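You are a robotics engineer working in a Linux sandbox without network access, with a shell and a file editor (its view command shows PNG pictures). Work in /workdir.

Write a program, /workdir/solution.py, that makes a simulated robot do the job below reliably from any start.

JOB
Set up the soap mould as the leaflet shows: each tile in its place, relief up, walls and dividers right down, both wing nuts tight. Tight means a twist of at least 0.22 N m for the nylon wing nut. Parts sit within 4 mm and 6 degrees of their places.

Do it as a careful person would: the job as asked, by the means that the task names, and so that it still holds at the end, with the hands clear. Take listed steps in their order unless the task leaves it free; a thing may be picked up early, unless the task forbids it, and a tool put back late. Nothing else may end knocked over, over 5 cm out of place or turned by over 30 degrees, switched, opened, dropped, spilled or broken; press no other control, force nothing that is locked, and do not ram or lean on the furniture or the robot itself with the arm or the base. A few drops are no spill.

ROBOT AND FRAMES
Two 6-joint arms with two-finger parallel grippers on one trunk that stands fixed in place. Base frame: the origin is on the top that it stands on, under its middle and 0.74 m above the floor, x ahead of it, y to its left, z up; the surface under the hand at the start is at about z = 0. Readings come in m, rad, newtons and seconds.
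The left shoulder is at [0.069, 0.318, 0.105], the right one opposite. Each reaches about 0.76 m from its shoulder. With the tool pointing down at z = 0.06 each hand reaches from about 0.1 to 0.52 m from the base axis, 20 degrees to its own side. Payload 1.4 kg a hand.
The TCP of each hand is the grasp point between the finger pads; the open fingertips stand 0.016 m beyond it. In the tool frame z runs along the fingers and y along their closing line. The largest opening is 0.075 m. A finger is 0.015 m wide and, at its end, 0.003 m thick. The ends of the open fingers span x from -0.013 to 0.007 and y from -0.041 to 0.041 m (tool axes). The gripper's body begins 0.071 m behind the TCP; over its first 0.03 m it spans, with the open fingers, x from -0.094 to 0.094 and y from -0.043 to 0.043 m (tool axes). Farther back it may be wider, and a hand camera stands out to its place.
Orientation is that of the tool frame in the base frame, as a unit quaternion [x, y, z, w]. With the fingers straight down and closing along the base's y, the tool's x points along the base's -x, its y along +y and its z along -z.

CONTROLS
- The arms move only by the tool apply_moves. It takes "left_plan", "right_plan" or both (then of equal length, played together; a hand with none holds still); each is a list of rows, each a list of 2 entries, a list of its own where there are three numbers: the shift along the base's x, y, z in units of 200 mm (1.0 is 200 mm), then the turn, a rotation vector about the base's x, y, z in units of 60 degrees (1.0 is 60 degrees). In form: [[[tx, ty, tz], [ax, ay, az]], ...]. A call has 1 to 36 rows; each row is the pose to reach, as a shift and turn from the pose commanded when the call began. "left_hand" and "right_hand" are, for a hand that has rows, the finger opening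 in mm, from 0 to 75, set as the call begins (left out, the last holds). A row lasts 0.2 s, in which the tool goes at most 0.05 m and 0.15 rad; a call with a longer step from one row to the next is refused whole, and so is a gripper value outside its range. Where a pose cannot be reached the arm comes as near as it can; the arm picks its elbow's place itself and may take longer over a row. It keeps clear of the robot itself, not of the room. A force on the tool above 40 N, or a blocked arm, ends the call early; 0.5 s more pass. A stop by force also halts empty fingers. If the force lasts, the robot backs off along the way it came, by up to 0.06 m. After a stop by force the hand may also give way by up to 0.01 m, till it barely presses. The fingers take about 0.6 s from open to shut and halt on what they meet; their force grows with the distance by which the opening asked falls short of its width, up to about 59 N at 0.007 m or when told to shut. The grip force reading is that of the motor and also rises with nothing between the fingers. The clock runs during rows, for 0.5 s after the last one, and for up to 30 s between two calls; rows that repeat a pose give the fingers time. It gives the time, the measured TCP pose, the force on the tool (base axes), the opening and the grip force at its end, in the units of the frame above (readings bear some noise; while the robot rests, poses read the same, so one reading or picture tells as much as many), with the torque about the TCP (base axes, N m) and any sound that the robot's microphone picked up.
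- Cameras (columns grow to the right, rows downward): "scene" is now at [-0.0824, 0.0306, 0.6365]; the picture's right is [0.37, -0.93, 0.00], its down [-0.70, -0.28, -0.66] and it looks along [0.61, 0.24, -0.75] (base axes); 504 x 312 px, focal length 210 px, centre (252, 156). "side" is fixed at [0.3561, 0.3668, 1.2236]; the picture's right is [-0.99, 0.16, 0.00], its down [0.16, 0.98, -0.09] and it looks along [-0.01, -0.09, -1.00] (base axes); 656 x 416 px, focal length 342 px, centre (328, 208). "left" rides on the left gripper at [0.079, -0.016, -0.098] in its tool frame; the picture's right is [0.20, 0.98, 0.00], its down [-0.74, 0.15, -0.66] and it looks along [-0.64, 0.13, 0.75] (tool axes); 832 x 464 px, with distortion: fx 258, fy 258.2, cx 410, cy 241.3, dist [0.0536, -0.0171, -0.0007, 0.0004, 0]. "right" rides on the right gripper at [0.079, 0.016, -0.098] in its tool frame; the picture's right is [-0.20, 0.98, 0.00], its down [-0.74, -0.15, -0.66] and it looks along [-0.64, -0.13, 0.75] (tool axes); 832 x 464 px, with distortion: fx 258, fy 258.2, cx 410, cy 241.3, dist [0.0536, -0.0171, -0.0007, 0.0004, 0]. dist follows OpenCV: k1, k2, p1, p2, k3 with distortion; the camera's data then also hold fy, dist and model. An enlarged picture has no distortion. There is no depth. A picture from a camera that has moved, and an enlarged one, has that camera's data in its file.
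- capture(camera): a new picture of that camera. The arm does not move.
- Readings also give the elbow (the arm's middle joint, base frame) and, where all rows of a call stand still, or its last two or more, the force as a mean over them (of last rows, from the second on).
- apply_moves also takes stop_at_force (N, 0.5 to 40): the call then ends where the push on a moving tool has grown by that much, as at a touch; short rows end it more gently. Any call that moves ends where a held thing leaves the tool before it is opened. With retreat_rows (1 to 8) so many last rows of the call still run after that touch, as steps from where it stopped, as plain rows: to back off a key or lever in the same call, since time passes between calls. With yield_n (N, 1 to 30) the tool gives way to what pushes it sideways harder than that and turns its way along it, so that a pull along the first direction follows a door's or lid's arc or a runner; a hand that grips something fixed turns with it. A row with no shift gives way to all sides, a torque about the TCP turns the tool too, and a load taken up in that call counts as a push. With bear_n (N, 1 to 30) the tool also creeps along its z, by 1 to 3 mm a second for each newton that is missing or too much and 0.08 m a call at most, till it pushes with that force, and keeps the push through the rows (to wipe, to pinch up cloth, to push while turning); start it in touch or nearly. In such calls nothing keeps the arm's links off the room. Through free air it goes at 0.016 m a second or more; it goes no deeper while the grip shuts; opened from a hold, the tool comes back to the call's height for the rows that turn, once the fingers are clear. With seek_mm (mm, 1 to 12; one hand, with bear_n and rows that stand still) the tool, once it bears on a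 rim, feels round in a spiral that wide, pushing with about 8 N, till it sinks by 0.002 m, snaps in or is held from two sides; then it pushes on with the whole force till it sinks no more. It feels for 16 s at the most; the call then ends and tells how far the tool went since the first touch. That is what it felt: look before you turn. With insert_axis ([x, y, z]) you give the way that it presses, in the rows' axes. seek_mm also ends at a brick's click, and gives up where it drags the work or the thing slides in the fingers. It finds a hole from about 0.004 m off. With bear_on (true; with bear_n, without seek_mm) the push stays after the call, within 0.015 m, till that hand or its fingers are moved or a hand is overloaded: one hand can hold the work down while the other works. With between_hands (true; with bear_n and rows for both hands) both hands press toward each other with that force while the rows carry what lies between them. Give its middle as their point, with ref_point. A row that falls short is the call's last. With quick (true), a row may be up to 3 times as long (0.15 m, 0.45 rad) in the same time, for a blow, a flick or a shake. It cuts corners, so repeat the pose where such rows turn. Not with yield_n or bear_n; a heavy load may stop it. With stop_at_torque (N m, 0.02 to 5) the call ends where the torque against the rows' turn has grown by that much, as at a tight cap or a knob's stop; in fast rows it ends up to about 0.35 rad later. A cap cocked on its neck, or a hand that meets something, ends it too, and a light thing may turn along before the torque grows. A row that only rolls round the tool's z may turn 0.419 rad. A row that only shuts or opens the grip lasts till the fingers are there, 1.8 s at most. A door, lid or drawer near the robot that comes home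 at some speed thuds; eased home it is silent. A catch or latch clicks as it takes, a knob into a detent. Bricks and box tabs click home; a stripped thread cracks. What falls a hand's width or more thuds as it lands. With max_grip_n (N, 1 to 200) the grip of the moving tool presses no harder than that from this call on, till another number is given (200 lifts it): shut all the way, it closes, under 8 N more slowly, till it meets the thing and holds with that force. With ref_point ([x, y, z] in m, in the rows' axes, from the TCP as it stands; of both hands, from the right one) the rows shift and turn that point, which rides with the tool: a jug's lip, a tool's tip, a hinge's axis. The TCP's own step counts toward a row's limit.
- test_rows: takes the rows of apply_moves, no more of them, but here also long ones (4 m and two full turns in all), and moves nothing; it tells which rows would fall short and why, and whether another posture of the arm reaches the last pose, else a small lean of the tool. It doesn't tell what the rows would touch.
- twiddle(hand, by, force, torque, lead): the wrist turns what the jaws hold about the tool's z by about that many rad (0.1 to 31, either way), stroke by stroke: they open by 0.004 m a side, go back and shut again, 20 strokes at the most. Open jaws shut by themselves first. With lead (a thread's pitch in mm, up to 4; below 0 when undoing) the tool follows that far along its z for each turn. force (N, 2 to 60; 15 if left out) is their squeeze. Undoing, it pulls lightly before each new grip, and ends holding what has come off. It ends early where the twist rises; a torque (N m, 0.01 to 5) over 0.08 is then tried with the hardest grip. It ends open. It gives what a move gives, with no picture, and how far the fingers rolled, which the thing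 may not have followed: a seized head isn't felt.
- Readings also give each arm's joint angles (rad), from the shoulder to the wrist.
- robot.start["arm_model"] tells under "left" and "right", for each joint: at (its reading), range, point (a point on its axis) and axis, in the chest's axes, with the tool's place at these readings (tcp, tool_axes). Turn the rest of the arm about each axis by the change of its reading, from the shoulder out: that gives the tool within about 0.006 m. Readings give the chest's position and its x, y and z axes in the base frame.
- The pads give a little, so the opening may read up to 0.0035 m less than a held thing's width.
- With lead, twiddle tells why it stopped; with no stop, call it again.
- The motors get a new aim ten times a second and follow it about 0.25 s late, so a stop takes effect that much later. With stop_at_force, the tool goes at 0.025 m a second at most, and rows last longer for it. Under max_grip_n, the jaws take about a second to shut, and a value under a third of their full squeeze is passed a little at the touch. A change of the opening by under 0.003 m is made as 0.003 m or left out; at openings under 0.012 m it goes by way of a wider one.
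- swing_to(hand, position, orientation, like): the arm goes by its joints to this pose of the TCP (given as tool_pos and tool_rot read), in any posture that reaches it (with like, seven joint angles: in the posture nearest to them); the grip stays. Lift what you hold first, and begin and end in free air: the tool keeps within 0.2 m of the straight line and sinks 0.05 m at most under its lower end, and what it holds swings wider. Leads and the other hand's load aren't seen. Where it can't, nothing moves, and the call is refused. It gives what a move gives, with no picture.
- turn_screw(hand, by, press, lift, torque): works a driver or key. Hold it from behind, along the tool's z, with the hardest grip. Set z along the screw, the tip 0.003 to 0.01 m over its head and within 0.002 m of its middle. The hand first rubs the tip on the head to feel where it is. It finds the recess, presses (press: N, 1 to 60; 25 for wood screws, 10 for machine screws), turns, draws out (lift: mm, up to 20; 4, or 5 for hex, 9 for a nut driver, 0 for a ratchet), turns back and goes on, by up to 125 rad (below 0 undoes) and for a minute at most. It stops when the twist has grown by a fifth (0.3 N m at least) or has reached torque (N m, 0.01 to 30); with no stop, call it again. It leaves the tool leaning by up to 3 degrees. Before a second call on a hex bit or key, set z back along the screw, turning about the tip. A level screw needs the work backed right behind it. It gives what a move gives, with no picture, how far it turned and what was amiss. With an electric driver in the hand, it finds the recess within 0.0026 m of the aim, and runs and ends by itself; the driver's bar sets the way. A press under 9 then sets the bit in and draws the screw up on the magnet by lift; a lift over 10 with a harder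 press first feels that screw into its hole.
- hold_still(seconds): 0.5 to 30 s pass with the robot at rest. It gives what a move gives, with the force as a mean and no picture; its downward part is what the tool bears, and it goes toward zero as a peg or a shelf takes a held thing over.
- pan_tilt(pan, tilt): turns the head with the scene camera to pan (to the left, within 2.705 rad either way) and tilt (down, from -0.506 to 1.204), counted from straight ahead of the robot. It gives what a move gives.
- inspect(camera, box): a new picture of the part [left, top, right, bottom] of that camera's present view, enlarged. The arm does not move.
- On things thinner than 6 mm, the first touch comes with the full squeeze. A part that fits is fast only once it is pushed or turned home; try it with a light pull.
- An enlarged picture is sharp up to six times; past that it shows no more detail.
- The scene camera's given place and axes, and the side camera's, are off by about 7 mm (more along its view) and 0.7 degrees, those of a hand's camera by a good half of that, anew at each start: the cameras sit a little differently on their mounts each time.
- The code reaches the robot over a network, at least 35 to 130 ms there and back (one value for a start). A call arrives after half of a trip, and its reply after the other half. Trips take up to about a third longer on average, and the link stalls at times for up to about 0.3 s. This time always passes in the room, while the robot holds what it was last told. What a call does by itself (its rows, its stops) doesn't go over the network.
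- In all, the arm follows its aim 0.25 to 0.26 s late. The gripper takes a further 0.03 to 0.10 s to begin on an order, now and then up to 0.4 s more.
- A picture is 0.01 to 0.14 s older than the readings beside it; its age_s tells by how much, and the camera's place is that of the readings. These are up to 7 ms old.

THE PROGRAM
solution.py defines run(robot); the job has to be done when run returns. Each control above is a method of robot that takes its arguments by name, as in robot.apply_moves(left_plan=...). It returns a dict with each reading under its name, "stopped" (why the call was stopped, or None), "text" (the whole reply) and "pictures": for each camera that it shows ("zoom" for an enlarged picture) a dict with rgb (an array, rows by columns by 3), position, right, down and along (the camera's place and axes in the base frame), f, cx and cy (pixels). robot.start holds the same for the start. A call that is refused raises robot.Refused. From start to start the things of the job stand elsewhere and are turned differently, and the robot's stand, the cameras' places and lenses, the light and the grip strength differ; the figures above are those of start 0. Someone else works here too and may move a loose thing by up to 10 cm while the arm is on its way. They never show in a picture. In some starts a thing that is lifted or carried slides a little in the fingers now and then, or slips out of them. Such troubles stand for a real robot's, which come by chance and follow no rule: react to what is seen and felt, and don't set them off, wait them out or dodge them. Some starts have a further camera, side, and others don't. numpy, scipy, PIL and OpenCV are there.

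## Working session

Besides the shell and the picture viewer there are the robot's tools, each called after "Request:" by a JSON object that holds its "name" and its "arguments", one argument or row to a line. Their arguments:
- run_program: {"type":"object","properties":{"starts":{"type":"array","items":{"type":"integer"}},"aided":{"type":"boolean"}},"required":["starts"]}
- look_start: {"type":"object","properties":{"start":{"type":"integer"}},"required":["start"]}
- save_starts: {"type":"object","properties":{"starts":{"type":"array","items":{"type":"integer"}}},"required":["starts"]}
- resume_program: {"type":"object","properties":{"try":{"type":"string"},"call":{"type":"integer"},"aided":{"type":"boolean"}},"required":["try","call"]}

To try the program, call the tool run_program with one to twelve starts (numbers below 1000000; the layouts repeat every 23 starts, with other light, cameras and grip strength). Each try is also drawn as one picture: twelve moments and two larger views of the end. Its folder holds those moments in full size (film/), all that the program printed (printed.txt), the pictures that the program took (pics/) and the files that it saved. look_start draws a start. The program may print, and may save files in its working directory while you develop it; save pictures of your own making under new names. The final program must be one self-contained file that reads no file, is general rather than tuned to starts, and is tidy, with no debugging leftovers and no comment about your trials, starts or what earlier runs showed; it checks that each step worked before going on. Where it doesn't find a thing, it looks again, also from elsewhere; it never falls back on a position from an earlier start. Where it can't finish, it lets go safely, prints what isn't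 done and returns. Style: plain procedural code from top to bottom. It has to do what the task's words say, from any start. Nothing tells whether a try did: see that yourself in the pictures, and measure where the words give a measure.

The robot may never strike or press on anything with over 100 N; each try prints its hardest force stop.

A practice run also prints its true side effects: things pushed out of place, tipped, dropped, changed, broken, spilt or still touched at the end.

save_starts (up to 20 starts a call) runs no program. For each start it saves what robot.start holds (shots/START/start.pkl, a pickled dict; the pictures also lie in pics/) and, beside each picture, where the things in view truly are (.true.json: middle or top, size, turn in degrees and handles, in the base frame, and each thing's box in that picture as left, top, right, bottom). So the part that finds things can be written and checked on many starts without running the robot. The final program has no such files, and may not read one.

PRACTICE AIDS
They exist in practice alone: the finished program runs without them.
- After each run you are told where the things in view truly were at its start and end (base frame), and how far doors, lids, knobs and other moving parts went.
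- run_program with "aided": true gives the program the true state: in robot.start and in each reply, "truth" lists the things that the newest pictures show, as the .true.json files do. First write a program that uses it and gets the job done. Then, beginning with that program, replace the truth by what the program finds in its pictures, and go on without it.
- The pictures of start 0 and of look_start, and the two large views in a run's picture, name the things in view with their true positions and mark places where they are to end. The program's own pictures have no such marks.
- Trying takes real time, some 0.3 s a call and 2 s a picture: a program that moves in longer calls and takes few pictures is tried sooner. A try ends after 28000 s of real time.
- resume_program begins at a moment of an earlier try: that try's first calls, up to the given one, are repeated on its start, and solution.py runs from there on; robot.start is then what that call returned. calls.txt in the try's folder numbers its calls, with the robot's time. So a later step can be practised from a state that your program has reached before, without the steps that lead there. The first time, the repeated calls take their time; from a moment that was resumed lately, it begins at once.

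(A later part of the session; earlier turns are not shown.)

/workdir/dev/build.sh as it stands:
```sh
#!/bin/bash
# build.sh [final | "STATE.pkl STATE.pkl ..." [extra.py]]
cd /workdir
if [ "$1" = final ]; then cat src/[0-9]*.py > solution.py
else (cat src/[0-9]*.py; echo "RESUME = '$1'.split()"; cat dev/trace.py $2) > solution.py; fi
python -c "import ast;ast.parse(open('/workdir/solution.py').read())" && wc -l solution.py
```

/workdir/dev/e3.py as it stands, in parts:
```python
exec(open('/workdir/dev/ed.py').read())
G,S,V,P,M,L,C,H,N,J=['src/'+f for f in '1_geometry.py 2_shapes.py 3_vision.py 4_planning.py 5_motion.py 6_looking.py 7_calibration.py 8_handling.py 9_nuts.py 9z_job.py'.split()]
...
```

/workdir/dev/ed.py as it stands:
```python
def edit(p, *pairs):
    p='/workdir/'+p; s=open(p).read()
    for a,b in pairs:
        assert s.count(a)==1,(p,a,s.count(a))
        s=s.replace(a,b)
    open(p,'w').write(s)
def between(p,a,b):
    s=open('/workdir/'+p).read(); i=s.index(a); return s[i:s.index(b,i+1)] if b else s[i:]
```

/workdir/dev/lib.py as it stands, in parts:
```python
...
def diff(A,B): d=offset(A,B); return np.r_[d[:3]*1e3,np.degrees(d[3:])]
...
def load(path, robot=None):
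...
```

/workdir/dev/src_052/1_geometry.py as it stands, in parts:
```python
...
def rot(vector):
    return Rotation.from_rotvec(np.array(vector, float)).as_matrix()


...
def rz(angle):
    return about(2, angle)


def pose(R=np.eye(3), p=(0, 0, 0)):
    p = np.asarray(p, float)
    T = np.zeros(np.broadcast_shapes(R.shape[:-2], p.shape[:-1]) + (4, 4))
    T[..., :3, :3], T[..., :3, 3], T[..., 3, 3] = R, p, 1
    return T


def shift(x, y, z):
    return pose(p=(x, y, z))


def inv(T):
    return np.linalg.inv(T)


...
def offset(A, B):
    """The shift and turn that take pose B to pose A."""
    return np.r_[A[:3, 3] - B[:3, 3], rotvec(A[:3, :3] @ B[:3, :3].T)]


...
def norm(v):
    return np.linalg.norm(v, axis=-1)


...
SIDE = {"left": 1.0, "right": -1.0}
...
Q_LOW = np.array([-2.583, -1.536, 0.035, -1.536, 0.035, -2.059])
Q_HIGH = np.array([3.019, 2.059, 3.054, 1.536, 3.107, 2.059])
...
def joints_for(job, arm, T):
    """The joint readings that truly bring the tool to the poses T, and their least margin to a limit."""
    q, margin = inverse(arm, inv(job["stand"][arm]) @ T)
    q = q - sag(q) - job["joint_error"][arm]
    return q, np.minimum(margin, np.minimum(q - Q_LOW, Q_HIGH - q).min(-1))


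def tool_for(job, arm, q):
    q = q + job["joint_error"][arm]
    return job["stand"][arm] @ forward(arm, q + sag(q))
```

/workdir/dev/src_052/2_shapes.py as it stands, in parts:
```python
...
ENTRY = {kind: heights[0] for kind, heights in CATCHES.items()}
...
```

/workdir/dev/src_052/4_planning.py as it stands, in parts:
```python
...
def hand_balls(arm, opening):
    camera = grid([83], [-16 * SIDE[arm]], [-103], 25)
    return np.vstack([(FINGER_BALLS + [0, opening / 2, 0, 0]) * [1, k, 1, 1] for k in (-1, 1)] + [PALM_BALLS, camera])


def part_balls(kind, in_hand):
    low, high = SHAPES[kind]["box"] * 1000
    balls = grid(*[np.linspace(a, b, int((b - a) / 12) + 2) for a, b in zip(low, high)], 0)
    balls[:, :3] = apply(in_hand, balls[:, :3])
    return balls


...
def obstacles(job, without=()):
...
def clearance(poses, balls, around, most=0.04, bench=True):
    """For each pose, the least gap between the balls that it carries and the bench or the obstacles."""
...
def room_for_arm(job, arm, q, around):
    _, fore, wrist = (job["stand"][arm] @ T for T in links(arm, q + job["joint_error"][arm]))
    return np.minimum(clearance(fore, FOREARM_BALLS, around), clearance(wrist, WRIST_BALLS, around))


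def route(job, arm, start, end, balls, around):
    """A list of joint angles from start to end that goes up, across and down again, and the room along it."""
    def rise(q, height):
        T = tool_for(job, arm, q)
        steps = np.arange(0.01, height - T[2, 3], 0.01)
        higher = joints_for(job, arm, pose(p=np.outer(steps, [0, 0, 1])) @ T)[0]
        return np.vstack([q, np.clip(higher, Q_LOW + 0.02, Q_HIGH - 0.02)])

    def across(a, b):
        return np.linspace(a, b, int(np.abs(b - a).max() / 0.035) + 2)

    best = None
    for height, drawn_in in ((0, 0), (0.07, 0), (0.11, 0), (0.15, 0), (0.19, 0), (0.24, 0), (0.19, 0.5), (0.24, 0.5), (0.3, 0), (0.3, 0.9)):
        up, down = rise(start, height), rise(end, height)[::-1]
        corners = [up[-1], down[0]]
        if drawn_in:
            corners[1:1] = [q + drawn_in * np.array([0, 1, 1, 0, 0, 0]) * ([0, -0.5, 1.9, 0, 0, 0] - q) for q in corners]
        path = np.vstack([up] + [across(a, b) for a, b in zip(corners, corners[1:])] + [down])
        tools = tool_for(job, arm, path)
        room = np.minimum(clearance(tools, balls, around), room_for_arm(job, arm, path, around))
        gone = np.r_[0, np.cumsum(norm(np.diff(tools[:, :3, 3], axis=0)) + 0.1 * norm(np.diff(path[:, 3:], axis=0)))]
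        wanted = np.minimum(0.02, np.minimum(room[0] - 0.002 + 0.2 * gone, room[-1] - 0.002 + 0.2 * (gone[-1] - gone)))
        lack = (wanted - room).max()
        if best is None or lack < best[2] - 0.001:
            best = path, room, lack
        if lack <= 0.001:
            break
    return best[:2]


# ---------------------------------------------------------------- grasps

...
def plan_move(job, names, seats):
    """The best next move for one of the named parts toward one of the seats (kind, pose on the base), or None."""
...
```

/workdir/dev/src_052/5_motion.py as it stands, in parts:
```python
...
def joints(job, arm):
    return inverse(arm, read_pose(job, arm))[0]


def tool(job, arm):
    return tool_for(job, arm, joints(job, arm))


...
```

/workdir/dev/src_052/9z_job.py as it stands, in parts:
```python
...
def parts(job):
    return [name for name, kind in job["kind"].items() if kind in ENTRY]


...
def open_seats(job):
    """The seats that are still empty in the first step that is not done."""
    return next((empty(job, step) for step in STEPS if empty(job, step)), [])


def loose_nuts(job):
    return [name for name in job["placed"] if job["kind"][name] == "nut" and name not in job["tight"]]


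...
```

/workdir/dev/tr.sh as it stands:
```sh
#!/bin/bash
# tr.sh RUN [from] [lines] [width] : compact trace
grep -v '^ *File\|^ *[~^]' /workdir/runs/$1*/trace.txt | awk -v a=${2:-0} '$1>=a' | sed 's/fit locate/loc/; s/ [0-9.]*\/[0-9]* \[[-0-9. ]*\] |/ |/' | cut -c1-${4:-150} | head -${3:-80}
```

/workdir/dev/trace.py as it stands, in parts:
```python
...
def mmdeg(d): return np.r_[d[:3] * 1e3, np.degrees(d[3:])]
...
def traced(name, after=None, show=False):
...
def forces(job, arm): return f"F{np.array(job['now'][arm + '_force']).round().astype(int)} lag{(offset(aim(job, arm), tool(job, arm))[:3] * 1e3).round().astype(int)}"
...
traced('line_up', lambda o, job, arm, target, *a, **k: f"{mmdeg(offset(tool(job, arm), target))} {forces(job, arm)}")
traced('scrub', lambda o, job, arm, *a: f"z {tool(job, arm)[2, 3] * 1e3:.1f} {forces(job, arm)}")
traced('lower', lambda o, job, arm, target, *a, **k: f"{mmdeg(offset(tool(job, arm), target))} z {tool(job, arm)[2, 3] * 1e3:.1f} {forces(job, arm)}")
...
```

```bash
cd /workdir; dev/tr.sh 053_start112 290 24 170; dev/tr.sh 053_start110 190 8 170; ls runs/053_start112/state_0[23]* runs/053_start110/state_0[12]*; ls runs/053_start112/film; ls runs/053_start112/fit_030*
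```

```text
290 set_jaws left 32.0 -> 32.4 0.1 at [393.3 99.9 60.3] F[-2 1 0] lag[3 0 -1]
294 loc x1 left | wall 1 0.86/497 [0.2 0.6 -0.2 -0.2 -0.1 0.1]
294 misfit wall [0.9 0. ] [-0.2 -0.6 -0.2 0.2 0.1 0.1]
294 ==== next_move t=487 real=407 placed=7 417MB
294 plan_move wall 2 left g131 seat cost 4.6 [274 104 18]
296 fit sight x1 left | wall 2 0.86/239 [-0.2 -0.2 0. 0. 0. -0.2]
298 line_up [-0.6 0.8 -1.2 0.1 0.4 0.1] F[4 0 0] lag[1 1 5]
300 set_jaws left 0.0 -> 13.6 59.2 at [421.1 333.8 41.1] F[3 2 0] lag[2 1 5]
300 misfit wall [381.6 -17.9] [232.9 -120.1 -18. 0. 0. -90.6]
301 misfit wall [381.3 4.6] [232.7 -120.6 4. 0.2 0.1 -90.6]
301 route lacks least -7 ends [24. 18.]
306 loc x4 left | base 0.39/579 [-13.6 -4.3 0.1 0.2 0.1 1.3] | wall 2 0.44/313 [-1.1 -0.1 -0.2 0.2 -2.3 0.5]
306 locate SETBACK the wall or the mould is not where it should be
306 !!!! the wall or the mould is not where it should be
306 ==== take_stock t=510 real=430 placed=7 417MB
318 fit find_group x3 head | wall 1 0.93/473 [0.4 0.5 -0.2 -0.2 0.1 0.1]
318 find_group base 0.945732595956098
318 out_of_place []
318 out_of_place []
318 survey 2 views 
318 out_of_place []
318 ==== next_move t=524 real=442 placed=7 417MB
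318 plan_move wall 2 left g131 bench cost 1.8 [210 239 0]
320 line_up [-0.7 0.9 0.3 0.2 0.4 -0.3] F[0 0 0] lag[-1 -5 0]
190 loc x2 right | flower 2 0.97/195 [0.5 0.3 0.1 0. -0.2 -0.1]
190 misfit flower [0.6 0.2] [0.5 0.3 0.1 0. -0.2 -0.1]
190 ==== next_move t=360 real=308 placed=5 424MB
190 plan_move leaf 2 right g286 bench cost 7.3 [140 159 0]
192 marks right leaf 2 1 [0.0, -0.27]
192 fit sight x1 right | leaf 2 0.97/207 [0.4 0.2 0. 0. 0. -0.1]
193 line_up [0.1 0.7 1.3 -0.1 0.4 0.1] F[2 0 1] lag[1 -3 -5]
197 set_jaws right 0.0 -> 46.5 53.8 at [492. -117. 17.3] F[0 0 0] lag[4 -1 2]
runs/053_start110/state_0119.pkl
runs/053_start110/state_0145.pkl
runs/053_start110/state_0165.pkl
runs/053_start110/state_0190.pkl
runs/053_start110/state_0209.pkl
runs/053_start110/state_0236.pkl
runs/053_start110/state_0283.pkl
runs/053_start112/state_0204.pkl
runs/053_start112/state_0228.pkl
runs/053_start112/state_0253.pkl
runs/053_start112/state_0294.pkl
runs/053_start112/state_0306.pkl
runs/053_start112/state_0318.pkl
runs/053_start112/state_0324.pkl
runs/053_start112/state_0393.pkl
00_0s.png
01_60s.png
02_104s.png
03_191s.png
04_283s.png
05_396s.png
06_563s.png
07_772s.png
08_1009s.png
09_1244s.png
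10_1461s.png
11_1644s.png
runs/053_start112/fit_0306_locate.jpg
```

```bash
cd /workdir; cat > dev/r2.py <<'E'
exec(open('/workdir/dev/lib.py').read())
def case(path):
    job=load(path)
    seats=open_seats(job); due=[n for n in parts(job) if n not in job['placed'] and job['kind'][n] in dict(seats)]
    plan=plan_move(job,due,seats); name=plan['name']; g=plan['grasp']; arm=g['arm']; kind=job['kind'][name]
    start=joints_for(job,arm,shift(0,0,0.025)@job['poses'][name]@g['tool'])[0]
    up=ENTRY[kind]+0.018 if 'seat' in plan else 0.025
    end=joints_for(job,arm,shift(0,0,up)@plan['goal']@g['tool'])[0]
    balls=np.vstack([hand_balls(arm,g['width']),part_balls(kind,inv(g['tool']))])
    return job,name,g,arm,start,end,balls,obstacles(job,[name])
if __name__=='__main__':
  for path in sys.argv[1:]:
    job,name,g,arm,start,end,balls,around=case(path)
    t=time.time(); p,room=route(job,arm,start,end,balls,around); 
    print(name,arm,g['index'],start,end,f'{time.time()-t:.1f}s',len(p),room.min(),room.argmin())
    k=room.argmin(); T=tool_for(job,arm,p[k:k+1]); print('q',p[k],'tool',T[0,:3,3])
    nh=len(hand_balls(arm,g['width']))
    for i,b in enumerate(around['blocks']):
        a={'blocks':[b]}
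        r=[clearance(T,balls[:nh],a,bench=False)[0],clearance(T,balls[nh:],a,bench=False)[0],room_for_arm(job,arm,p[k:k+1],a)[0]]
        if min(r)<0.02: print(i,b[2],b[3],np.array(r)*1e3)
    a={'clutter':around['clutter']}; print('clutter',clearance(T,balls,a),room_for_arm(job,arm,p[k:k+1],a))
E
python dev/r2.py runs/053_start112/state_0294.pkl runs/053_start110/state_0283.pkl runs/053_start110/state_0190.pkl
```

```text
wall 2 left 131 [-0.09  0.75  1.07  1.49  1.61 -0.08] [ 0.39 -0.14  2.14  1.07  1.42  1.98] 0.7s 62 -0.006650032711842196 27
q [0.12 0.36 1.54 1.31 1.53 0.83] tool [0.37 0.21 0.09]
18 [ 0.25 -0.05  0.02] [0.27 0.26 0.03] [40.   13.97 40.  ]
20 [0.33 0.22 0.08] [0.34 0.23 0.09] [16.28 20.61 40.  ]
21 [0.33 0.22 0.02] [0.34 0.23 0.08] [18.21 20.09 40.  ]
26 [0.28 0.07 0.02] [0.33 0.14 0.03] [40.   13.95 40.  ]
29 [0.28 0.14 0.02] [0.33 0.21 0.03] [40.  14.5 40. ]
30 [ 0.38 -0.04  0.02] [0.4  0.24 0.07] [14.25 -6.65 40.  ]
57 [0.34 0.14 0.02] [0.39 0.21 0.03] [40.   19.33 40.  ]
clutter [0.04] [0.04]
wall 2 left 132 [0.18 0.64 1.25 1.46 1.53 0.15] [ 0.63 -0.23  2.22  1.12  1.4   2.  ] 0.7s 63 -0.0018094602930882277 14
q [0.25 0.49 1.27 1.46 1.51 0.46] tool [0.37 0.18 0.11]
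20 [0.27 0.14 0.08] [0.27 0.15 0.09] [40.   -0.77 40.  ]
21 [0.27 0.14 0.02] [0.27 0.15 0.08] [40.   -1.81 40.  ]
31 [ 0.28 -0.13  0.02] [0.34 0.15 0.07] [40.    5.08 40.  ]
clutter [0.04] [0.04]
leaf 2 right 286 [ 0.51  0.93  0.78  1.38  1.55 -1.27] [1.27 0.76 1.06 1.25 1.54 1.73] 0.3s 93 -0.001868463132949679 66
q [1.07 0.81 0.89 1.37 1.54 0.93] tool [0.24 0.1  0.07]
18 [ 0.15 -0.12  0.02] [0.22 0.18 0.03] [33.85 18.81 40.  ]
20 [0.27 0.13 0.08] [0.28 0.14 0.09] [-1.87 31.86 40.  ]
21 [0.27 0.13 0.02] [0.28 0.14 0.08] [ 6.43 24.35 40.  ]
26 [ 0.2  -0.01  0.02] [0.26 0.06 0.03] [24.34 19.19 40.  ]
29 [0.21 0.06 0.02] [0.27 0.13 0.03] [19.11 15.32 40.  ]
clutter [0.04] [0.04]
```

```bash
cd /workdir; cat > dev/r3.py <<'E'
import sys
args=sys.argv[1:]; sys.argv=sys.argv[:1]
exec(open('/workdir/dev/r2.py').read())
import inspect,re
src=open('/workdir/src/4_planning.py').read()
s=src[src.index('def route'):src.index('# ---------------------------------------------------------------- grasps')]
s=s.replace("        if best is None or lack","        k=(wanted-room).argmax(); print(height,drawn_in,'lack',round(lack*1e3),'room',round(room[k]*1e3),'min',round(room.min()*1e3),k,len(up),len(path)-len(down),len(path),tools[k,:3,3],path[k],round(room_for_arm(job, arm, path, around)[k]*1e3))\n        if best is None or lack")
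exec(s)
for path in args:
    job,name,g,arm,start,end,balls,around=case(path)
    print(name,start,end); route(job,arm,start,end,balls,around)
E
python dev/r3.py runs/053_start112/state_0294.pkl runs/053_start110/state_0283.pkl runs/053_start110/state_0190.pkl
```

```text
wall 2 [-0.09  0.75  1.07  1.49  1.61 -0.08] [ 0.39 -0.14  2.14  1.07  1.42  1.98]
0 0 lack 27 room -7 min -7 27 1 61 62 [0.37 0.21 0.09] [0.12 0.36 1.54 1.31 1.53 0.83] 40
0.07 0 lack 27 room -7 min -7 27 1 61 62 [0.37 0.21 0.09] [0.12 0.36 1.54 1.31 1.53 0.83] 40
0.11 0 lack 33 room -13 min -13 6 5 65 68 [0.45 0.33 0.1 ] [-0.08  0.75  0.9   1.51  1.61 -0.05] 25
0.15 0 lack 43 room -23 min -23 13 9 69 76 [0.5  0.32 0.14] [-0.06  0.78  0.66  1.5   1.6   0.06] 30
0.19 0 lack 40 room -20 min -20 7 13 73 84 [0.49 0.34 0.12] [-0.09  0.82  0.67  1.52  1.61 -0.08] 34
0.24 0 lack 40 room -20 min -20 7 18 78 94 [0.49 0.34 0.12] [-0.09  0.82  0.67  1.52  1.61 -0.08] 34
0.19 0.5 lack 40 room -20 min -20 7 13 103 114 [0.49 0.34 0.12] [-0.09  0.82  0.67  1.52  1.61 -0.08] 34
0.24 0.5 lack 40 room -20 min -20 7 18 109 125 [0.49 0.34 0.12] [-0.09  0.82  0.67  1.52  1.61 -0.08] 34
0.3 0 lack 40 room -20 min -20 7 24 84 106 [0.49 0.34 0.12] [-0.09  0.82  0.67  1.52  1.61 -0.08] 34
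0.3 0.9 lack 49 room -29 min -29 68 24 148 170 [0.22 0.3  0.22] [-0.07 -0.38  1.75  1.52  1.6   0.03] 40
wall 2 [0.18 0.64 1.25 1.46 1.53 0.15] [ 0.63 -0.23  2.22  1.12  1.4   2.  ]
0 0 lack 26 room -6 min -6 23 1 56 57 [0.31 0.14 0.09] [0.36 0.29 1.65 1.32 1.48 0.9 ] 40
0.07 0 lack 26 room -6 min -6 23 1 56 57 [0.31 0.14 0.09] [0.36 0.29 1.65 1.32 1.48 0.9 ] 40
0.11 0 lack 22 room -2 min -2 14 5 60 63 [0.37 0.18 0.11] [0.25 0.49 1.27 1.46 1.51 0.46] 40
0.15 0 lack 21 room -1 min -1 15 9 64 71 [0.42 0.18 0.14] [0.23 0.57 1.   1.5  1.52 0.35] 40
0.19 0 lack 27 room -7 min -7 19 13 68 79 [0.48 0.16 0.19] [0.23 0.7  0.61 1.52 1.52 0.35] 40
0.24 0 lack 23 room -3 min -3 12 18 72 88 [0.51 0.19 0.18] [0.18 0.81 0.46 1.52 1.53 0.14] 40
0.19 0.5 lack 23 room -3 min -3 12 13 95 106 [0.51 0.19 0.18] [0.18 0.81 0.46 1.52 1.53 0.14] 40
0.24 0.5 lack 23 room -3 min -3 12 18 101 117 [0.51 0.19 0.18] [0.18 0.81 0.46 1.52 1.53 0.14] 40
0.3 0 lack 23 room -3 min -3 12 24 78 100 [0.51 0.19 0.18] [0.18 0.81 0.46 1.52 1.53 0.14] 40
0.3 0.9 lack 28 room -8 min -8 63 24 138 160 [0.22 0.25 0.22] [ 0.18 -0.38  1.75  1.52  1.53  0.14] 40
leaf 2 [ 0.51  0.93  0.78  1.38  1.55 -1.27] [1.27 0.76 1.06 1.25 1.54 1.73]
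0 0 lack 26 room -6 min -6 64 1 88 89 [0.24 0.1  0.05] [1.07 0.81 0.98 1.29 1.54 0.93] 40
0.07 0 lack 22 room -2 min -2 66 3 90 93 [0.24 0.1  0.07] [1.07 0.81 0.89 1.37 1.54 0.93] 40
0.11 0 lack 34 room -14 min -14 5 7 94 101 [ 0.52 -0.1   0.1 ] [ 0.51  1.04  0.37  1.52  1.55 -1.27] 28
0.15 0 lack 34 room -14 min -14 5 11 98 109 [ 0.52 -0.1   0.1 ] [ 0.51  1.04  0.37  1.52  1.55 -1.27] 28
0.19 0 lack 34 room -14 min -14 5 15 102 117 [ 0.52 -0.1   0.1 ] [ 0.51  1.04  0.37  1.52  1.55 -1.27] 28
0.24 0 lack 34 room -14 min -14 5 20 107 127 [ 0.52 -0.1   0.1 ] [ 0.51  1.04  0.37  1.52  1.55 -1.27] 28
0.19 0.5 lack 34 room -14 min -14 5 15 148 163 [ 0.52 -0.1   0.1 ] [ 0.51  1.04  0.37  1.52  1.55 -1.27] 28
0.24 0.5 lack 34 room -14 min -14 5 20 153 173 [ 0.52 -0.1   0.1 ] [ 0.51  1.04  0.37  1.52  1.55 -1.27] 28
0.3 0 lack 34 room -14 min -14 5 26 113 139 [ 0.52 -0.1   0.1 ] [ 0.51  1.04  0.37  1.52  1.55 -1.27] 28
0.3 0.9 lack 34 room -14 min -14 5 26 195 221 [ 0.52 -0.1   0.1 ] [ 0.51  1.04  0.37  1.52  1.55 -1.27] 28
```

```bash
cd /workdir; python - <<'E'
exec(open('/workdir/dev/ed.py').read())
s=open('src/4_planning.py').read()
a,b=s.index('def route'),s.index('# ---------------------------------------------------------------- grasps')
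new='''def rise(job, arm, q, height):
    """Joint angles that take the tool from q straight up to a height, leaning it where the wrist bends no further."""
    T = tool_for(job, arm, q)
    tools = pose(p=np.outer(np.arange(0, max(height - T[2, 3], 0.001), 0.01), [0, 0, 1])) @ T
    for _ in range(6):
        higher = joints_for(job, arm, tools)[0]
        excess = np.maximum(higher[:, 3:4] - Q_HIGH[3] + 0.03, 0)
        tools[:, :3, :3] = rot(-0.35 * excess * rz(-SIDE[arm] * higher[:, 0])[:, :, 1]) @ tools[:, :3, :3]
    return np.vstack([q, np.clip(higher[1:], Q_LOW + 0.02, Q_HIGH - 0.02)])


def route(job, arm, start, end, balls, around):
    """A list of joint angles from start to end that goes up, across and down again, and the room along it.

    Each way has a height, how far the arm draws in, and how much of their turn the joints have made at two corners."""
    rng, best = np.random.default_rng(0), None
    ways = [(height, 0, (0, 1)) for height in (0, 0.07, 0.11, 0.15, 0.19, 0.24, 0.3)] + [(0.19, 0.5, (0, 1)), (0.3, 0.9, (0, 1))]
    ways += [(rng.uniform(0.1, 0.28), rng.uniform(0, 0.6), np.sort(rng.random((2, 6)), 0)) for _ in range(40)]
    for n, (height, drawn_in, shares) in enumerate(ways):
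        up, down = rise(job, arm, start, height), rise(job, arm, end, height)[::-1]
        corners = np.array([up[-1] + share * (down[0] - up[-1]) for share in (0, *shares, 1)])
        corners[1:3, 1:3] += drawn_in * ([-0.5, 1.9] - corners[1:3, 1:3])
        across = [np.linspace(a, b, int(np.abs(b - a).max() / 0.035) + 2) for a, b in zip(corners, corners[1:])]
        path = np.vstack([up, *across, down])
        tools = tool_for(job, arm, path)
        room = np.minimum(clearance(tools, balls, around), room_for_arm(job, arm, path, around))
        gone = np.r_[0, np.cumsum(norm(np.diff(tools[:, :3, 3], axis=0)) + 0.1 * norm(np.diff(path[:, 3:], axis=0)))]
        wanted = np.minimum(0.02, np.minimum(room[0] - 0.002 + 0.2 * gone, room[-1] - 0.002 + 0.2 * (gone[-1] - gone)))
        lack = (wanted - room).max()
        if best is None or lack < best[2] - 0.001:
            best = path, room, lack
        if best[2] <= (0.001 if n < 8 else 0.005):
            break
    return best[:2]


'''
open('src/4_planning.py','w').write(s[:a]+new+s[b:])
E
python dev/r3.py runs/053_start112/state_0294.pkl runs/053_start110/state_0283.pkl runs/053_start110/state_0190.pkl
```

```text
wall 2 [-0.09  0.75  1.07  1.49  1.61 -0.08] [ 0.39 -0.14  2.14  1.07  1.42  1.98]
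0 0 lack 27 room -7 min -7 29 1 65 66 [0.37 0.21 0.09] [0.12 0.36 1.54 1.31 1.53 0.83] 40
0.07 0 lack 27 room -7 min -7 29 1 65 66 [0.37 0.21 0.09] [0.12 0.36 1.54 1.31 1.53 0.83] 40
0.11 0 lack 21 room -1 min -1 25 5 69 72 [0.39 0.24 0.12] [0.05 0.41 1.37 1.4  1.55 0.55] 40
0.15 0 lack 13 room 7 min 7 25 9 73 80 [0.39 0.26 0.16] [0.02 0.38 1.25 1.47 1.56 0.41] 40
0.19 0 lack -1 room 21 min 18 4 13 77 88 [0.42 0.33 0.11] [-0.09  0.65  1.06  1.51  1.61 -0.08] 40
wall 2 [0.18 0.64 1.25 1.46 1.53 0.15] [ 0.63 -0.23  2.22  1.12  1.4   2.  ]
0 0 lack 26 room -6 min -6 25 1 60 61 [0.31 0.14 0.09] [0.36 0.29 1.65 1.32 1.48 0.9 ] 40
0.07 0 lack 26 room -6 min -6 25 1 60 61 [0.31 0.14 0.09] [0.36 0.29 1.65 1.32 1.48 0.9 ] 40
0.11 0 lack 21 room -1 min -1 20 5 64 67 [0.34 0.17 0.12] [0.29 0.37 1.44 1.44 1.5  0.59] 40
0.15 0 lack 15 room 5 min 5 20 9 68 75 [0.35 0.18 0.15] [0.25 0.33 1.33 1.49 1.51 0.46] 40
0.19 0 lack -2 room 19 min 19 81 13 71 82 [0.2  0.1  0.09] [ 0.63 -0.23  2.22  1.12  1.4   2.  ] 40
leaf 2 [ 0.51  0.93  0.78  1.38  1.55 -1.27] [1.27 0.76 1.06 1.25 1.54 1.73]
0 0 lack 26 room -6 min -6 66 1 92 93 [0.24 0.1  0.05] [1.07 0.81 0.98 1.29 1.54 0.93] 40
0.07 0 lack 22 room -2 min -2 68 3 94 97 [0.24 0.1  0.07] [1.07 0.81 0.89 1.37 1.54 0.93] 40
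0.11 0 lack 0 room 13 min 11 103 7 98 105 [0.16 0.15 0.05] [1.27 0.76 1.02 1.29 1.54 1.73] 40
```

```bash
cd /workdir; cat > dev/r4.py <<'E'
import sys
args=sys.argv[1:]; sys.argv=sys.argv[:1]
exec(open('/workdir/dev/r2.py').read().split("if __name__")[0])
n=0
for path in args:
    try:
        job=load(path)
        if job['held'] or job['doubted'] or loose_nuts(job) or not open_seats(job): continue
        job,name,g,arm,start,end,balls,around=case(path)
    except Exception as e: print(path,'err',repr(e)[:60]); continue
    t=time.time(); p,room=route(job,arm,start,end,balls,around); n+=1
    if room.min()<min(room[0],room[-1],0.016)-0.004 or time.time()-t>2: print(path[5:],name,arm,f'{time.time()-t:.1f}s',(room[[0,room.argmin(),-1]]*1e3).round(),flush=True)
print(n,'routes')
E
export OMP_NUM_THREADS=1 OPENBLAS_NUM_THREADS=1; (timeout 550 python dev/r4.py runs/053*/state_0[0-6]*.pkl > /tmp/a.txt 2>&1 &  timeout 550 python dev/r4.py runs/052*/state_0[0-6]*.pkl > /tmp/b.txt 2>&1; wait); cat /tmp/a.txt /tmp/b.txt
```

```text
116 routes
runs/052_start106/state_0676.pkl err TypeError("'NoneType' object is not subscriptable")
runs/052_start106/state_0688.pkl err TypeError("'NoneType' object is not subscriptable")
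runs/052_start106/state_0698.pkl err TypeError("'NoneType' object is not subscriptable")
114 routes
```

```bash
cd /workdir; python - <<'E'
exec(open('/workdir/dev/ed.py').read())
edit('dev/trace.py',("traced('scrub',","""traced('reach', lambda o, job, arm, target, **k: f"{mmdeg(offset(tool(job, arm), target))} {forces(job, arm)} q{joints(job, arm).round(2) * 10}")
traced('scrub',"""))
E
dev/build.sh
```

```text
2703 solution.py
```

Request:
{"name": "run_program", "arguments": {
  "starts": [115,116,117,118,119,120]
}}

```text
start 115: the program ran to its end; ended at 1737 s after 955 calls; force stops 0; side effects: none; picture: runs/054_start115/film.png
truly, at the start (base frame, m): mould base middle [0.321, 0.231, 0.047], turned -87.0 degrees; flower tile middle [0.439, -0.014, 0.007], turned -93.0 degrees; sun tile middle [0.609, -0.058, 0.007], turned -65.0 degrees; leaf tile middle [0.464, -0.178, 0.007], turned -37.0 degrees; leaf tile middle [0.515, 0.02, 0.007], turned 0.0 degrees; sun tile middle [0.315, -0.1, 0.007], turned 68.0 degrees; flower tile middle [0.701, -0.074, 0.007], turned -86.0 degrees; long divider middle [0.358, 0.537, 0.03], turned 7.0 degrees; side wall middle [0.364, 0.433, 0.025], turned -3.0 degrees; end block middle [0.217, -0.037, 0.025], turned -50.0 degrees; short divider middle [0.283, 0.576, 0.03], turned 7.0 degrees; clamp cleat middle [0.222, 0.73, 0.012], turned 141.0 degrees; side wall middle [0.338, 0.481, 0.025], turned 1.0 degrees; end block middle [0.346, -0.297, 0.025], turned -26.0 degrees; short divider middle [0.422, 0.593, 0.03], turned 7.0 degrees; clamp cleat middle [0.444, 0.707, 0.012], turned 11.0 degrees
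truly, at the end (base frame, m): mould base middle [0.321, 0.231, 0.047], turned -88.0 degrees; flower tile middle [0.292, 0.303, 0.025], turned 92.0 degrees; sun tile middle [0.294, 0.23, 0.025], turned -88.0 degrees; leaf tile middle [0.298, 0.157, 0.025], turned 92.0 degrees; leaf tile middle [0.345, 0.305, 0.025], turned 92.0 degrees; sun tile middle [0.348, 0.232, 0.025], turned 92.0 degrees; flower tile middle [0.35, 0.159, 0.025], turned -87.0 degrees; long divider middle [0.322, 0.231, 0.043], turned 93.0 degrees; side wall middle [0.263, 0.229, 0.043], turned 92.0 degrees; end block middle [0.316, 0.355, 0.043], turned 92.0 degrees; short divider middle [0.319, 0.267, 0.043], turned 2.0 degrees; clamp cleat middle [0.316, 0.355, 0.07], turned 91.0 degrees; side wall middle [0.38, 0.233, 0.043], turned -88.0 degrees; end block middle [0.326, 0.108, 0.043], turned -89.0 degrees; short divider middle [0.324, 0.194, 0.043], turned 2.0 degrees; clamp cleat middle [0.327, 0.109, 0.07], turned -89.0 degrees
Setback: the right hand meets something while lining up
Setback: the fingers shut to 10.5 mm on the nut
The mould is set up.

start 116: the program ran to its end; ended at 1716 s after 1031 calls; force stops 0; side effects: none; picture: runs/054_start116/film.png
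truly, at the start (base frame, m): mould base middle [0.266, -0.021, 0.047], turned 166.0 degrees; flower tile middle [0.415, -0.18, 0.007], turned 0.0 degrees; sun tile middle [0.522, -0.286, 0.007], turned 20.0 degrees; leaf tile middle [0.416, -0.323, 0.007], turned 109.0 degrees; leaf tile middle [0.497, -0.169, 0.007], turned 0.0 degrees; sun tile middle [0.259, -0.216, 0.007], turned -121.0 degrees; flower tile middle [0.62, -0.212, 0.007], turned 4.0 degrees; long divider middle [0.281, 0.316, 0.03], turned 4.0 degrees; side wall middle [0.344, 0.208, 0.025], turned -177.0 degrees; end block middle [0.24, -0.327, 0.025], turned -163.0 degrees; short divider middle [0.208, 0.359, 0.03], turned 4.0 degrees; clamp cleat middle [0.215, 0.453, 0.012], turned -114.0 degrees; side wall middle [0.344, 0.261, 0.025], turned -1.0 degrees; end block middle [0.314, -0.414, 0.025], turned -10.0 degrees; short divider middle [0.348, 0.369, 0.03], turned 4.0 degrees; clamp cleat middle [0.469, 0.544, 0.012], turned -34.0 degrees
truly, at the end (base frame, m): mould base middle [0.266, -0.021, 0.047], turned 166.0 degrees; flower tile middle [0.188, -0.03, 0.025], turned -14.0 degrees; sun tile middle [0.26, -0.047, 0.025], turned -14.0 degrees; leaf tile middle [0.201, 0.022, 0.025], turned -13.0 degrees; leaf tile middle [0.33, -0.064, 0.025], turned -14.0 degrees; sun tile middle [0.272, 0.005, 0.025], turned -13.0 degrees; flower tile middle [0.343, -0.013, 0.025], turned -14.0 degrees; long divider middle [0.266, -0.022, 0.043], turned -14.0 degrees; side wall middle [0.252, -0.078, 0.043], turned 166.0 degrees; end block middle [0.385, -0.05, 0.043], turned -13.0 degrees; short divider middle [0.302, -0.031, 0.043], turned 76.0 degrees; clamp cleat middle [0.145, 0.007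, 0.07], turned -14.0 degrees; side wall middle [0.28, 0.036, 0.043], turned -13.0 degrees; end block middle [0.146, 0.007, 0.043], turned 166.0 degrees; short divider middle [0.23, -0.013, 0.043], turned -104.0 degrees; clamp cleat middle [0.384, -0.049, 0.07], turned 166.0 degrees
Setback: a wall stands too far in for the end block
The mould is set up.

start 117: the program ran to its end; ended at 1651 s after 961 calls; force stops 0; side effects: none; picture: runs/054_start117/film.png
truly, at the start (base frame, m): mould base middle [0.234, -0.049, 0.047], turned 159.0 degrees; flower tile middle [0.346, -0.232, 0.007], turned 176.0 degrees; sun tile middle [0.51, -0.32, 0.007], turned 21.0 degrees; leaf tile middle [0.326, -0.542, 0.007], turned -146.0 degrees; leaf tile middle [0.476, -0.223, 0.007], turned -1.0 degrees; sun tile middle [0.244, -0.232, 0.007], turned 173.0 degrees; flower tile middle [0.41, -0.413, 0.007], turned -35.0 degrees; long divider middle [0.356, 0.271, 0.03], turned 0.0 degrees; side wall middle [0.376, 0.128, 0.025], turned -4.0 degrees; end block middle [0.18, -0.379, 0.025], turned -21.0 degrees; short divider middle [0.286, 0.319, 0.03], turned 0.0 degrees; side wall middle [0.365, 0.202, 0.025], turned -11.0 degrees; end block middle [0.53, -0.533, 0.025], turned 20.0 degrees; short divider middle [0.426, 0.319, 0.03], turned 0.0 degrees; clamp cleat middle [0.374, 0.416, 0.012], turned -82.0 degrees; nylon wing nut middle [0.505, 0.046, 0.007], turned -37.0 degrees
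truly, at the end (base frame, m): mould base middle [0.233, -0.048, 0.047], turned 158.0 degrees; flower tile middle [0.155, -0.046, 0.025], turned 158.0 degrees; sun tile middle [0.223, -0.073, 0.025], turned -22.0 degrees; leaf tile middle [0.175, 0.003, 0.025], turned -21.0 degrees; leaf tile middle [0.291, -0.1, 0.025], turned -22.0 degrees; sun tile middle [0.243, -0.023, 0.025], turned -22.0 degrees; flower tile middle [0.311, -0.05, 0.025], turned 158.0 degrees; long divider middle [0.232, -0.049, 0.043], turned -22.0 degrees; side wall middle [0.211, -0.103, 0.043], turned 159.0 degrees; end block middle [0.119, -0.003, 0.043], turned 158.0 degrees; short divider middle [0.266, -0.063, 0.043], turned -111.0 degrees; clamp cleat middle [0.347, -0.093, 0.07], turned -21.0 degrees; side wall middle [0.254, 0.006, 0.043], turned -22.0 degrees; end block middle [0.348, -0.094, 0.043], turned -21.0 degrees; short divider middle [0.198, -0.036, 0.043], turned -111.0 degrees; clamp cleat middle [0.119, -0.003, 0.07], turned 158.0 degrees
Setback: the fingers shut to 9.1 mm on the nut
The mould is set up.

start 118: the program ran to its end; ended at 1926 s after 1168 calls; force stops 0; side effects: none; picture: runs/054_start118/film.png
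truly, at the start (base frame, m): mould base middle [0.27, 0.163, 0.047], turned -2.0 degrees; flower tile middle [0.385, 0.013, 0.007], turned 0.0 degrees; sun tile middle [0.489, -0.07, 0.007], turned 13.0 degrees; leaf tile middle [0.332, -0.167, 0.007], turned 36.0 degrees; leaf tile middle [0.506, 0.082, 0.007], turned -15.0 degrees; sun tile middle [0.389, -0.069, 0.007], turned 62.0 degrees; flower tile middle [0.667, -0.067, 0.007], turned 150.0 degrees; long divider middle [0.368, 0.52, 0.03], turned 2.0 degrees; side wall middle [0.37, 0.38, 0.025], turned -3.0 degrees; end block middle [0.244, 0.009, 0.025], turned 165.0 degrees; short divider middle [0.297, 0.565, 0.03], turned 2.0 degrees; clamp cleat middle [0.297, 0.75, 0.012], turned -1.0 degrees; side wall middle [0.326, 0.464, 0.025], turned 6.0 degrees; end block middle [0.485, -0.313, 0.025], turned -98.0 degrees; short divider middle [0.436, 0.571, 0.03], turned 2.0 degrees; clamp cleat middle [0.439, 0.705, 0.012], turned -109.0 degrees
truly, at the end (base frame, m): mould base middle [0.27, 0.163, 0.047], turned -2.0 degrees; flower tile middle [0.196, 0.138, 0.025], turned -2.0 degrees; sun tile middle [0.27, 0.189, 0.025], turned -2.0 degrees; leaf tile middle [0.342, 0.134, 0.025], turned 178.0 degrees; leaf tile middle [0.197, 0.191, 0.025], turned -2.0 degrees; sun tile middle [0.269, 0.136, 0.025], turned 178.0 degrees; flower tile middle [0.344, 0.186, 0.025], turned 178.0 degrees; long divider middle [0.27, 0.162, 0.043], turned -2.0 degrees; side wall middle [0.268, 0.105, 0.043], turned 178.0 degrees; end block middle [0.393, 0.158, 0.043], turned -2.0 degrees; short divider middle [0.307, 0.162, 0.043], turned 88.0 degrees; clamp cleat middle [0.392, 0.158, 0.07], turned 173.0 degrees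; side wall middle [0.272, 0.221, 0.043], turned -2.0 degrees; end block middle [0.147, 0.167, 0.043], turned 178.0 degrees; short divider middle [0.234, 0.164, 0.043], turned -92.0 degrees; clamp cleat middle [0.148, 0.167, 0.07], turned -4.0 degrees
Setback: the wall is not right down in its place
The mould is set up.

start 119: the program ran to its end; ended at 1615 s after 979 calls; force stops 0; side effects: none; picture: runs/054_start119/film.png
truly, at the start (base frame, m): mould base middle [0.276, 0.0, 0.047], turned 4.0 degrees; flower tile middle [0.31, -0.186, 0.007], turned 13.0 degrees; sun tile middle [0.404, -0.158, 0.007], turned -19.0 degrees; leaf tile middle [0.294, -0.449, 0.007], turned -75.0 degrees; leaf tile middle [0.519, -0.187, 0.007], turned -6.0 degrees; sun tile middle [0.357, -0.28, 0.007], turned -144.0 degrees; flower tile middle [0.546, -0.349, 0.007], turned -21.0 degrees; long divider middle [0.392, 0.316, 0.03], turned -5.0 degrees; side wall middle [0.322, 0.212, 0.025], turned -11.0 degrees; end block middle [0.177, -0.184, 0.025], turned -130.0 degrees; short divider middle [0.326, 0.37, 0.03], turned -5.0 degrees; clamp cleat middle [0.248, 0.469, 0.012], turned 56.0 degrees; side wall middle [0.38, 0.27, 0.025], turned 0.0 degrees; end block middle [0.558, -0.462, 0.025], turned -87.0 degrees; short divider middle [0.466, 0.357, 0.03], turned -5.0 degrees; clamp cleat middle [0.459, 0.498, 0.012], turned 98.0 degrees
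truly, at the end (base frame, m): mould base middle [0.276, 0.001, 0.047], turned 4.0 degrees; flower tile middle [0.205, -0.03, 0.025], turned 4.0 degrees; sun tile middle [0.278, -0.025, 0.025], turned 4.0 degrees; leaf tile middle [0.201, 0.023, 0.025], turned 4.0 degrees; leaf tile middle [0.35, -0.021, 0.025], turned 4.0 degrees; sun tile middle [0.274, 0.027, 0.025], turned -176.0 degrees; flower tile middle [0.347, 0.032, 0.025], turned 4.0 degrees; long divider middle [0.276, 0.001, 0.043], turned 4.0 degrees; side wall middle [0.272, 0.06, 0.043], turned 4.0 degrees; end block middle [0.153, -0.007, 0.043], turned -176.0 degrees; short divider middle [0.312, 0.002, 0.043], turned -86.0 degrees; clamp cleat middle [0.153, -0.007, 0.07], turned -177.0 degrees; side wall middle [0.279, -0.058, 0.043], turned -176.0 degrees; end block middle [0.398, 0.009, 0.043], turned 4.0 degrees; short divider middle [0.239, -0.001, 0.043], turned -87.0 degrees; clamp cleat middle [0.397, 0.009, 0.07], turned 4.0 degrees
The mould is set up.

start 120: the program ran to its end; ended at 1980 s after 1197 calls; force stops 0; side effects: none; picture: runs/054_start120/film.png
truly, at the start (base frame, m): mould base middle [0.339, 0.239, 0.047], turned -88.0 degrees; flower tile middle [0.48, 0.088, 0.007], turned 0.0 degrees; sun tile middle [0.53, -0.058, 0.007], turned -11.0 degrees; leaf tile middle [0.3, -0.191, 0.007], turned -31.0 degrees; leaf tile middle [0.515, 0.02, 0.007], turned 0.0 degrees; sun tile middle [0.401, 0.016, 0.007], turned 19.0 degrees; flower tile middle [0.508, -0.146, 0.007], turned 16.0 degrees; long divider middle [0.425, 0.521, 0.03], turned 2.0 degrees; side wall middle [0.424, 0.437, 0.025], turned 0.0 degrees; end block middle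 [0.303, -0.062, 0.025], turned 142.0 degrees; short divider middle [0.354, 0.567, 0.03], turned 2.0 degrees; clamp cleat middle [0.32, 0.657, 0.012], turned -97.0 degrees; side wall middle [0.38, 0.47, 0.025], turned 0.0 degrees; end block middle [0.521, -0.281, 0.025], turned -135.0 degrees; short divider middle [0.494, 0.571, 0.03], turned 2.0 degrees; clamp cleat middle [0.495, 0.63, 0.012], turned -90.0 degrees
truly, at the end (base frame, m): mould base middle [0.338, 0.239, 0.047], turned -88.0 degrees; flower tile middle [0.367, 0.167, 0.025], turned -88.0 degrees; sun tile middle [0.311, 0.238, 0.025], turned -88.0 degrees; leaf tile middle [0.313, 0.165, 0.025], turned -88.0 degrees; leaf tile middle [0.363, 0.313, 0.025], turned 92.0 degrees; sun tile middle [0.365, 0.24, 0.025], turned 91.0 degrees; flower tile middle [0.31, 0.312, 0.025], turned 92.0 degrees; long divider middle [0.339, 0.238, 0.043], turned 91.0 degrees; side wall middle [0.28, 0.237, 0.043], turned 92.0 degrees; end block middle [0.341, 0.116, 0.043], turned -89.0 degrees; short divider middle [0.339, 0.202, 0.043], turned 2.0 degrees; clamp cleat middle [0.335, 0.363, 0.07], turned -90.0 degrees; side wall middle [0.397, 0.241, 0.043], turned -88.0 degrees; end block middle [0.335, 0.363, 0.043], turned 92.0 degrees; short divider middle [0.338, 0.275, 0.043], turned 2.0 degrees; clamp cleat middle [0.342, 0.117, 0.07], turned -88.0 degrees
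Setback: the fingers do not get around the flower
Setback: the fingers do not get around the flower
The mould is set up.
```

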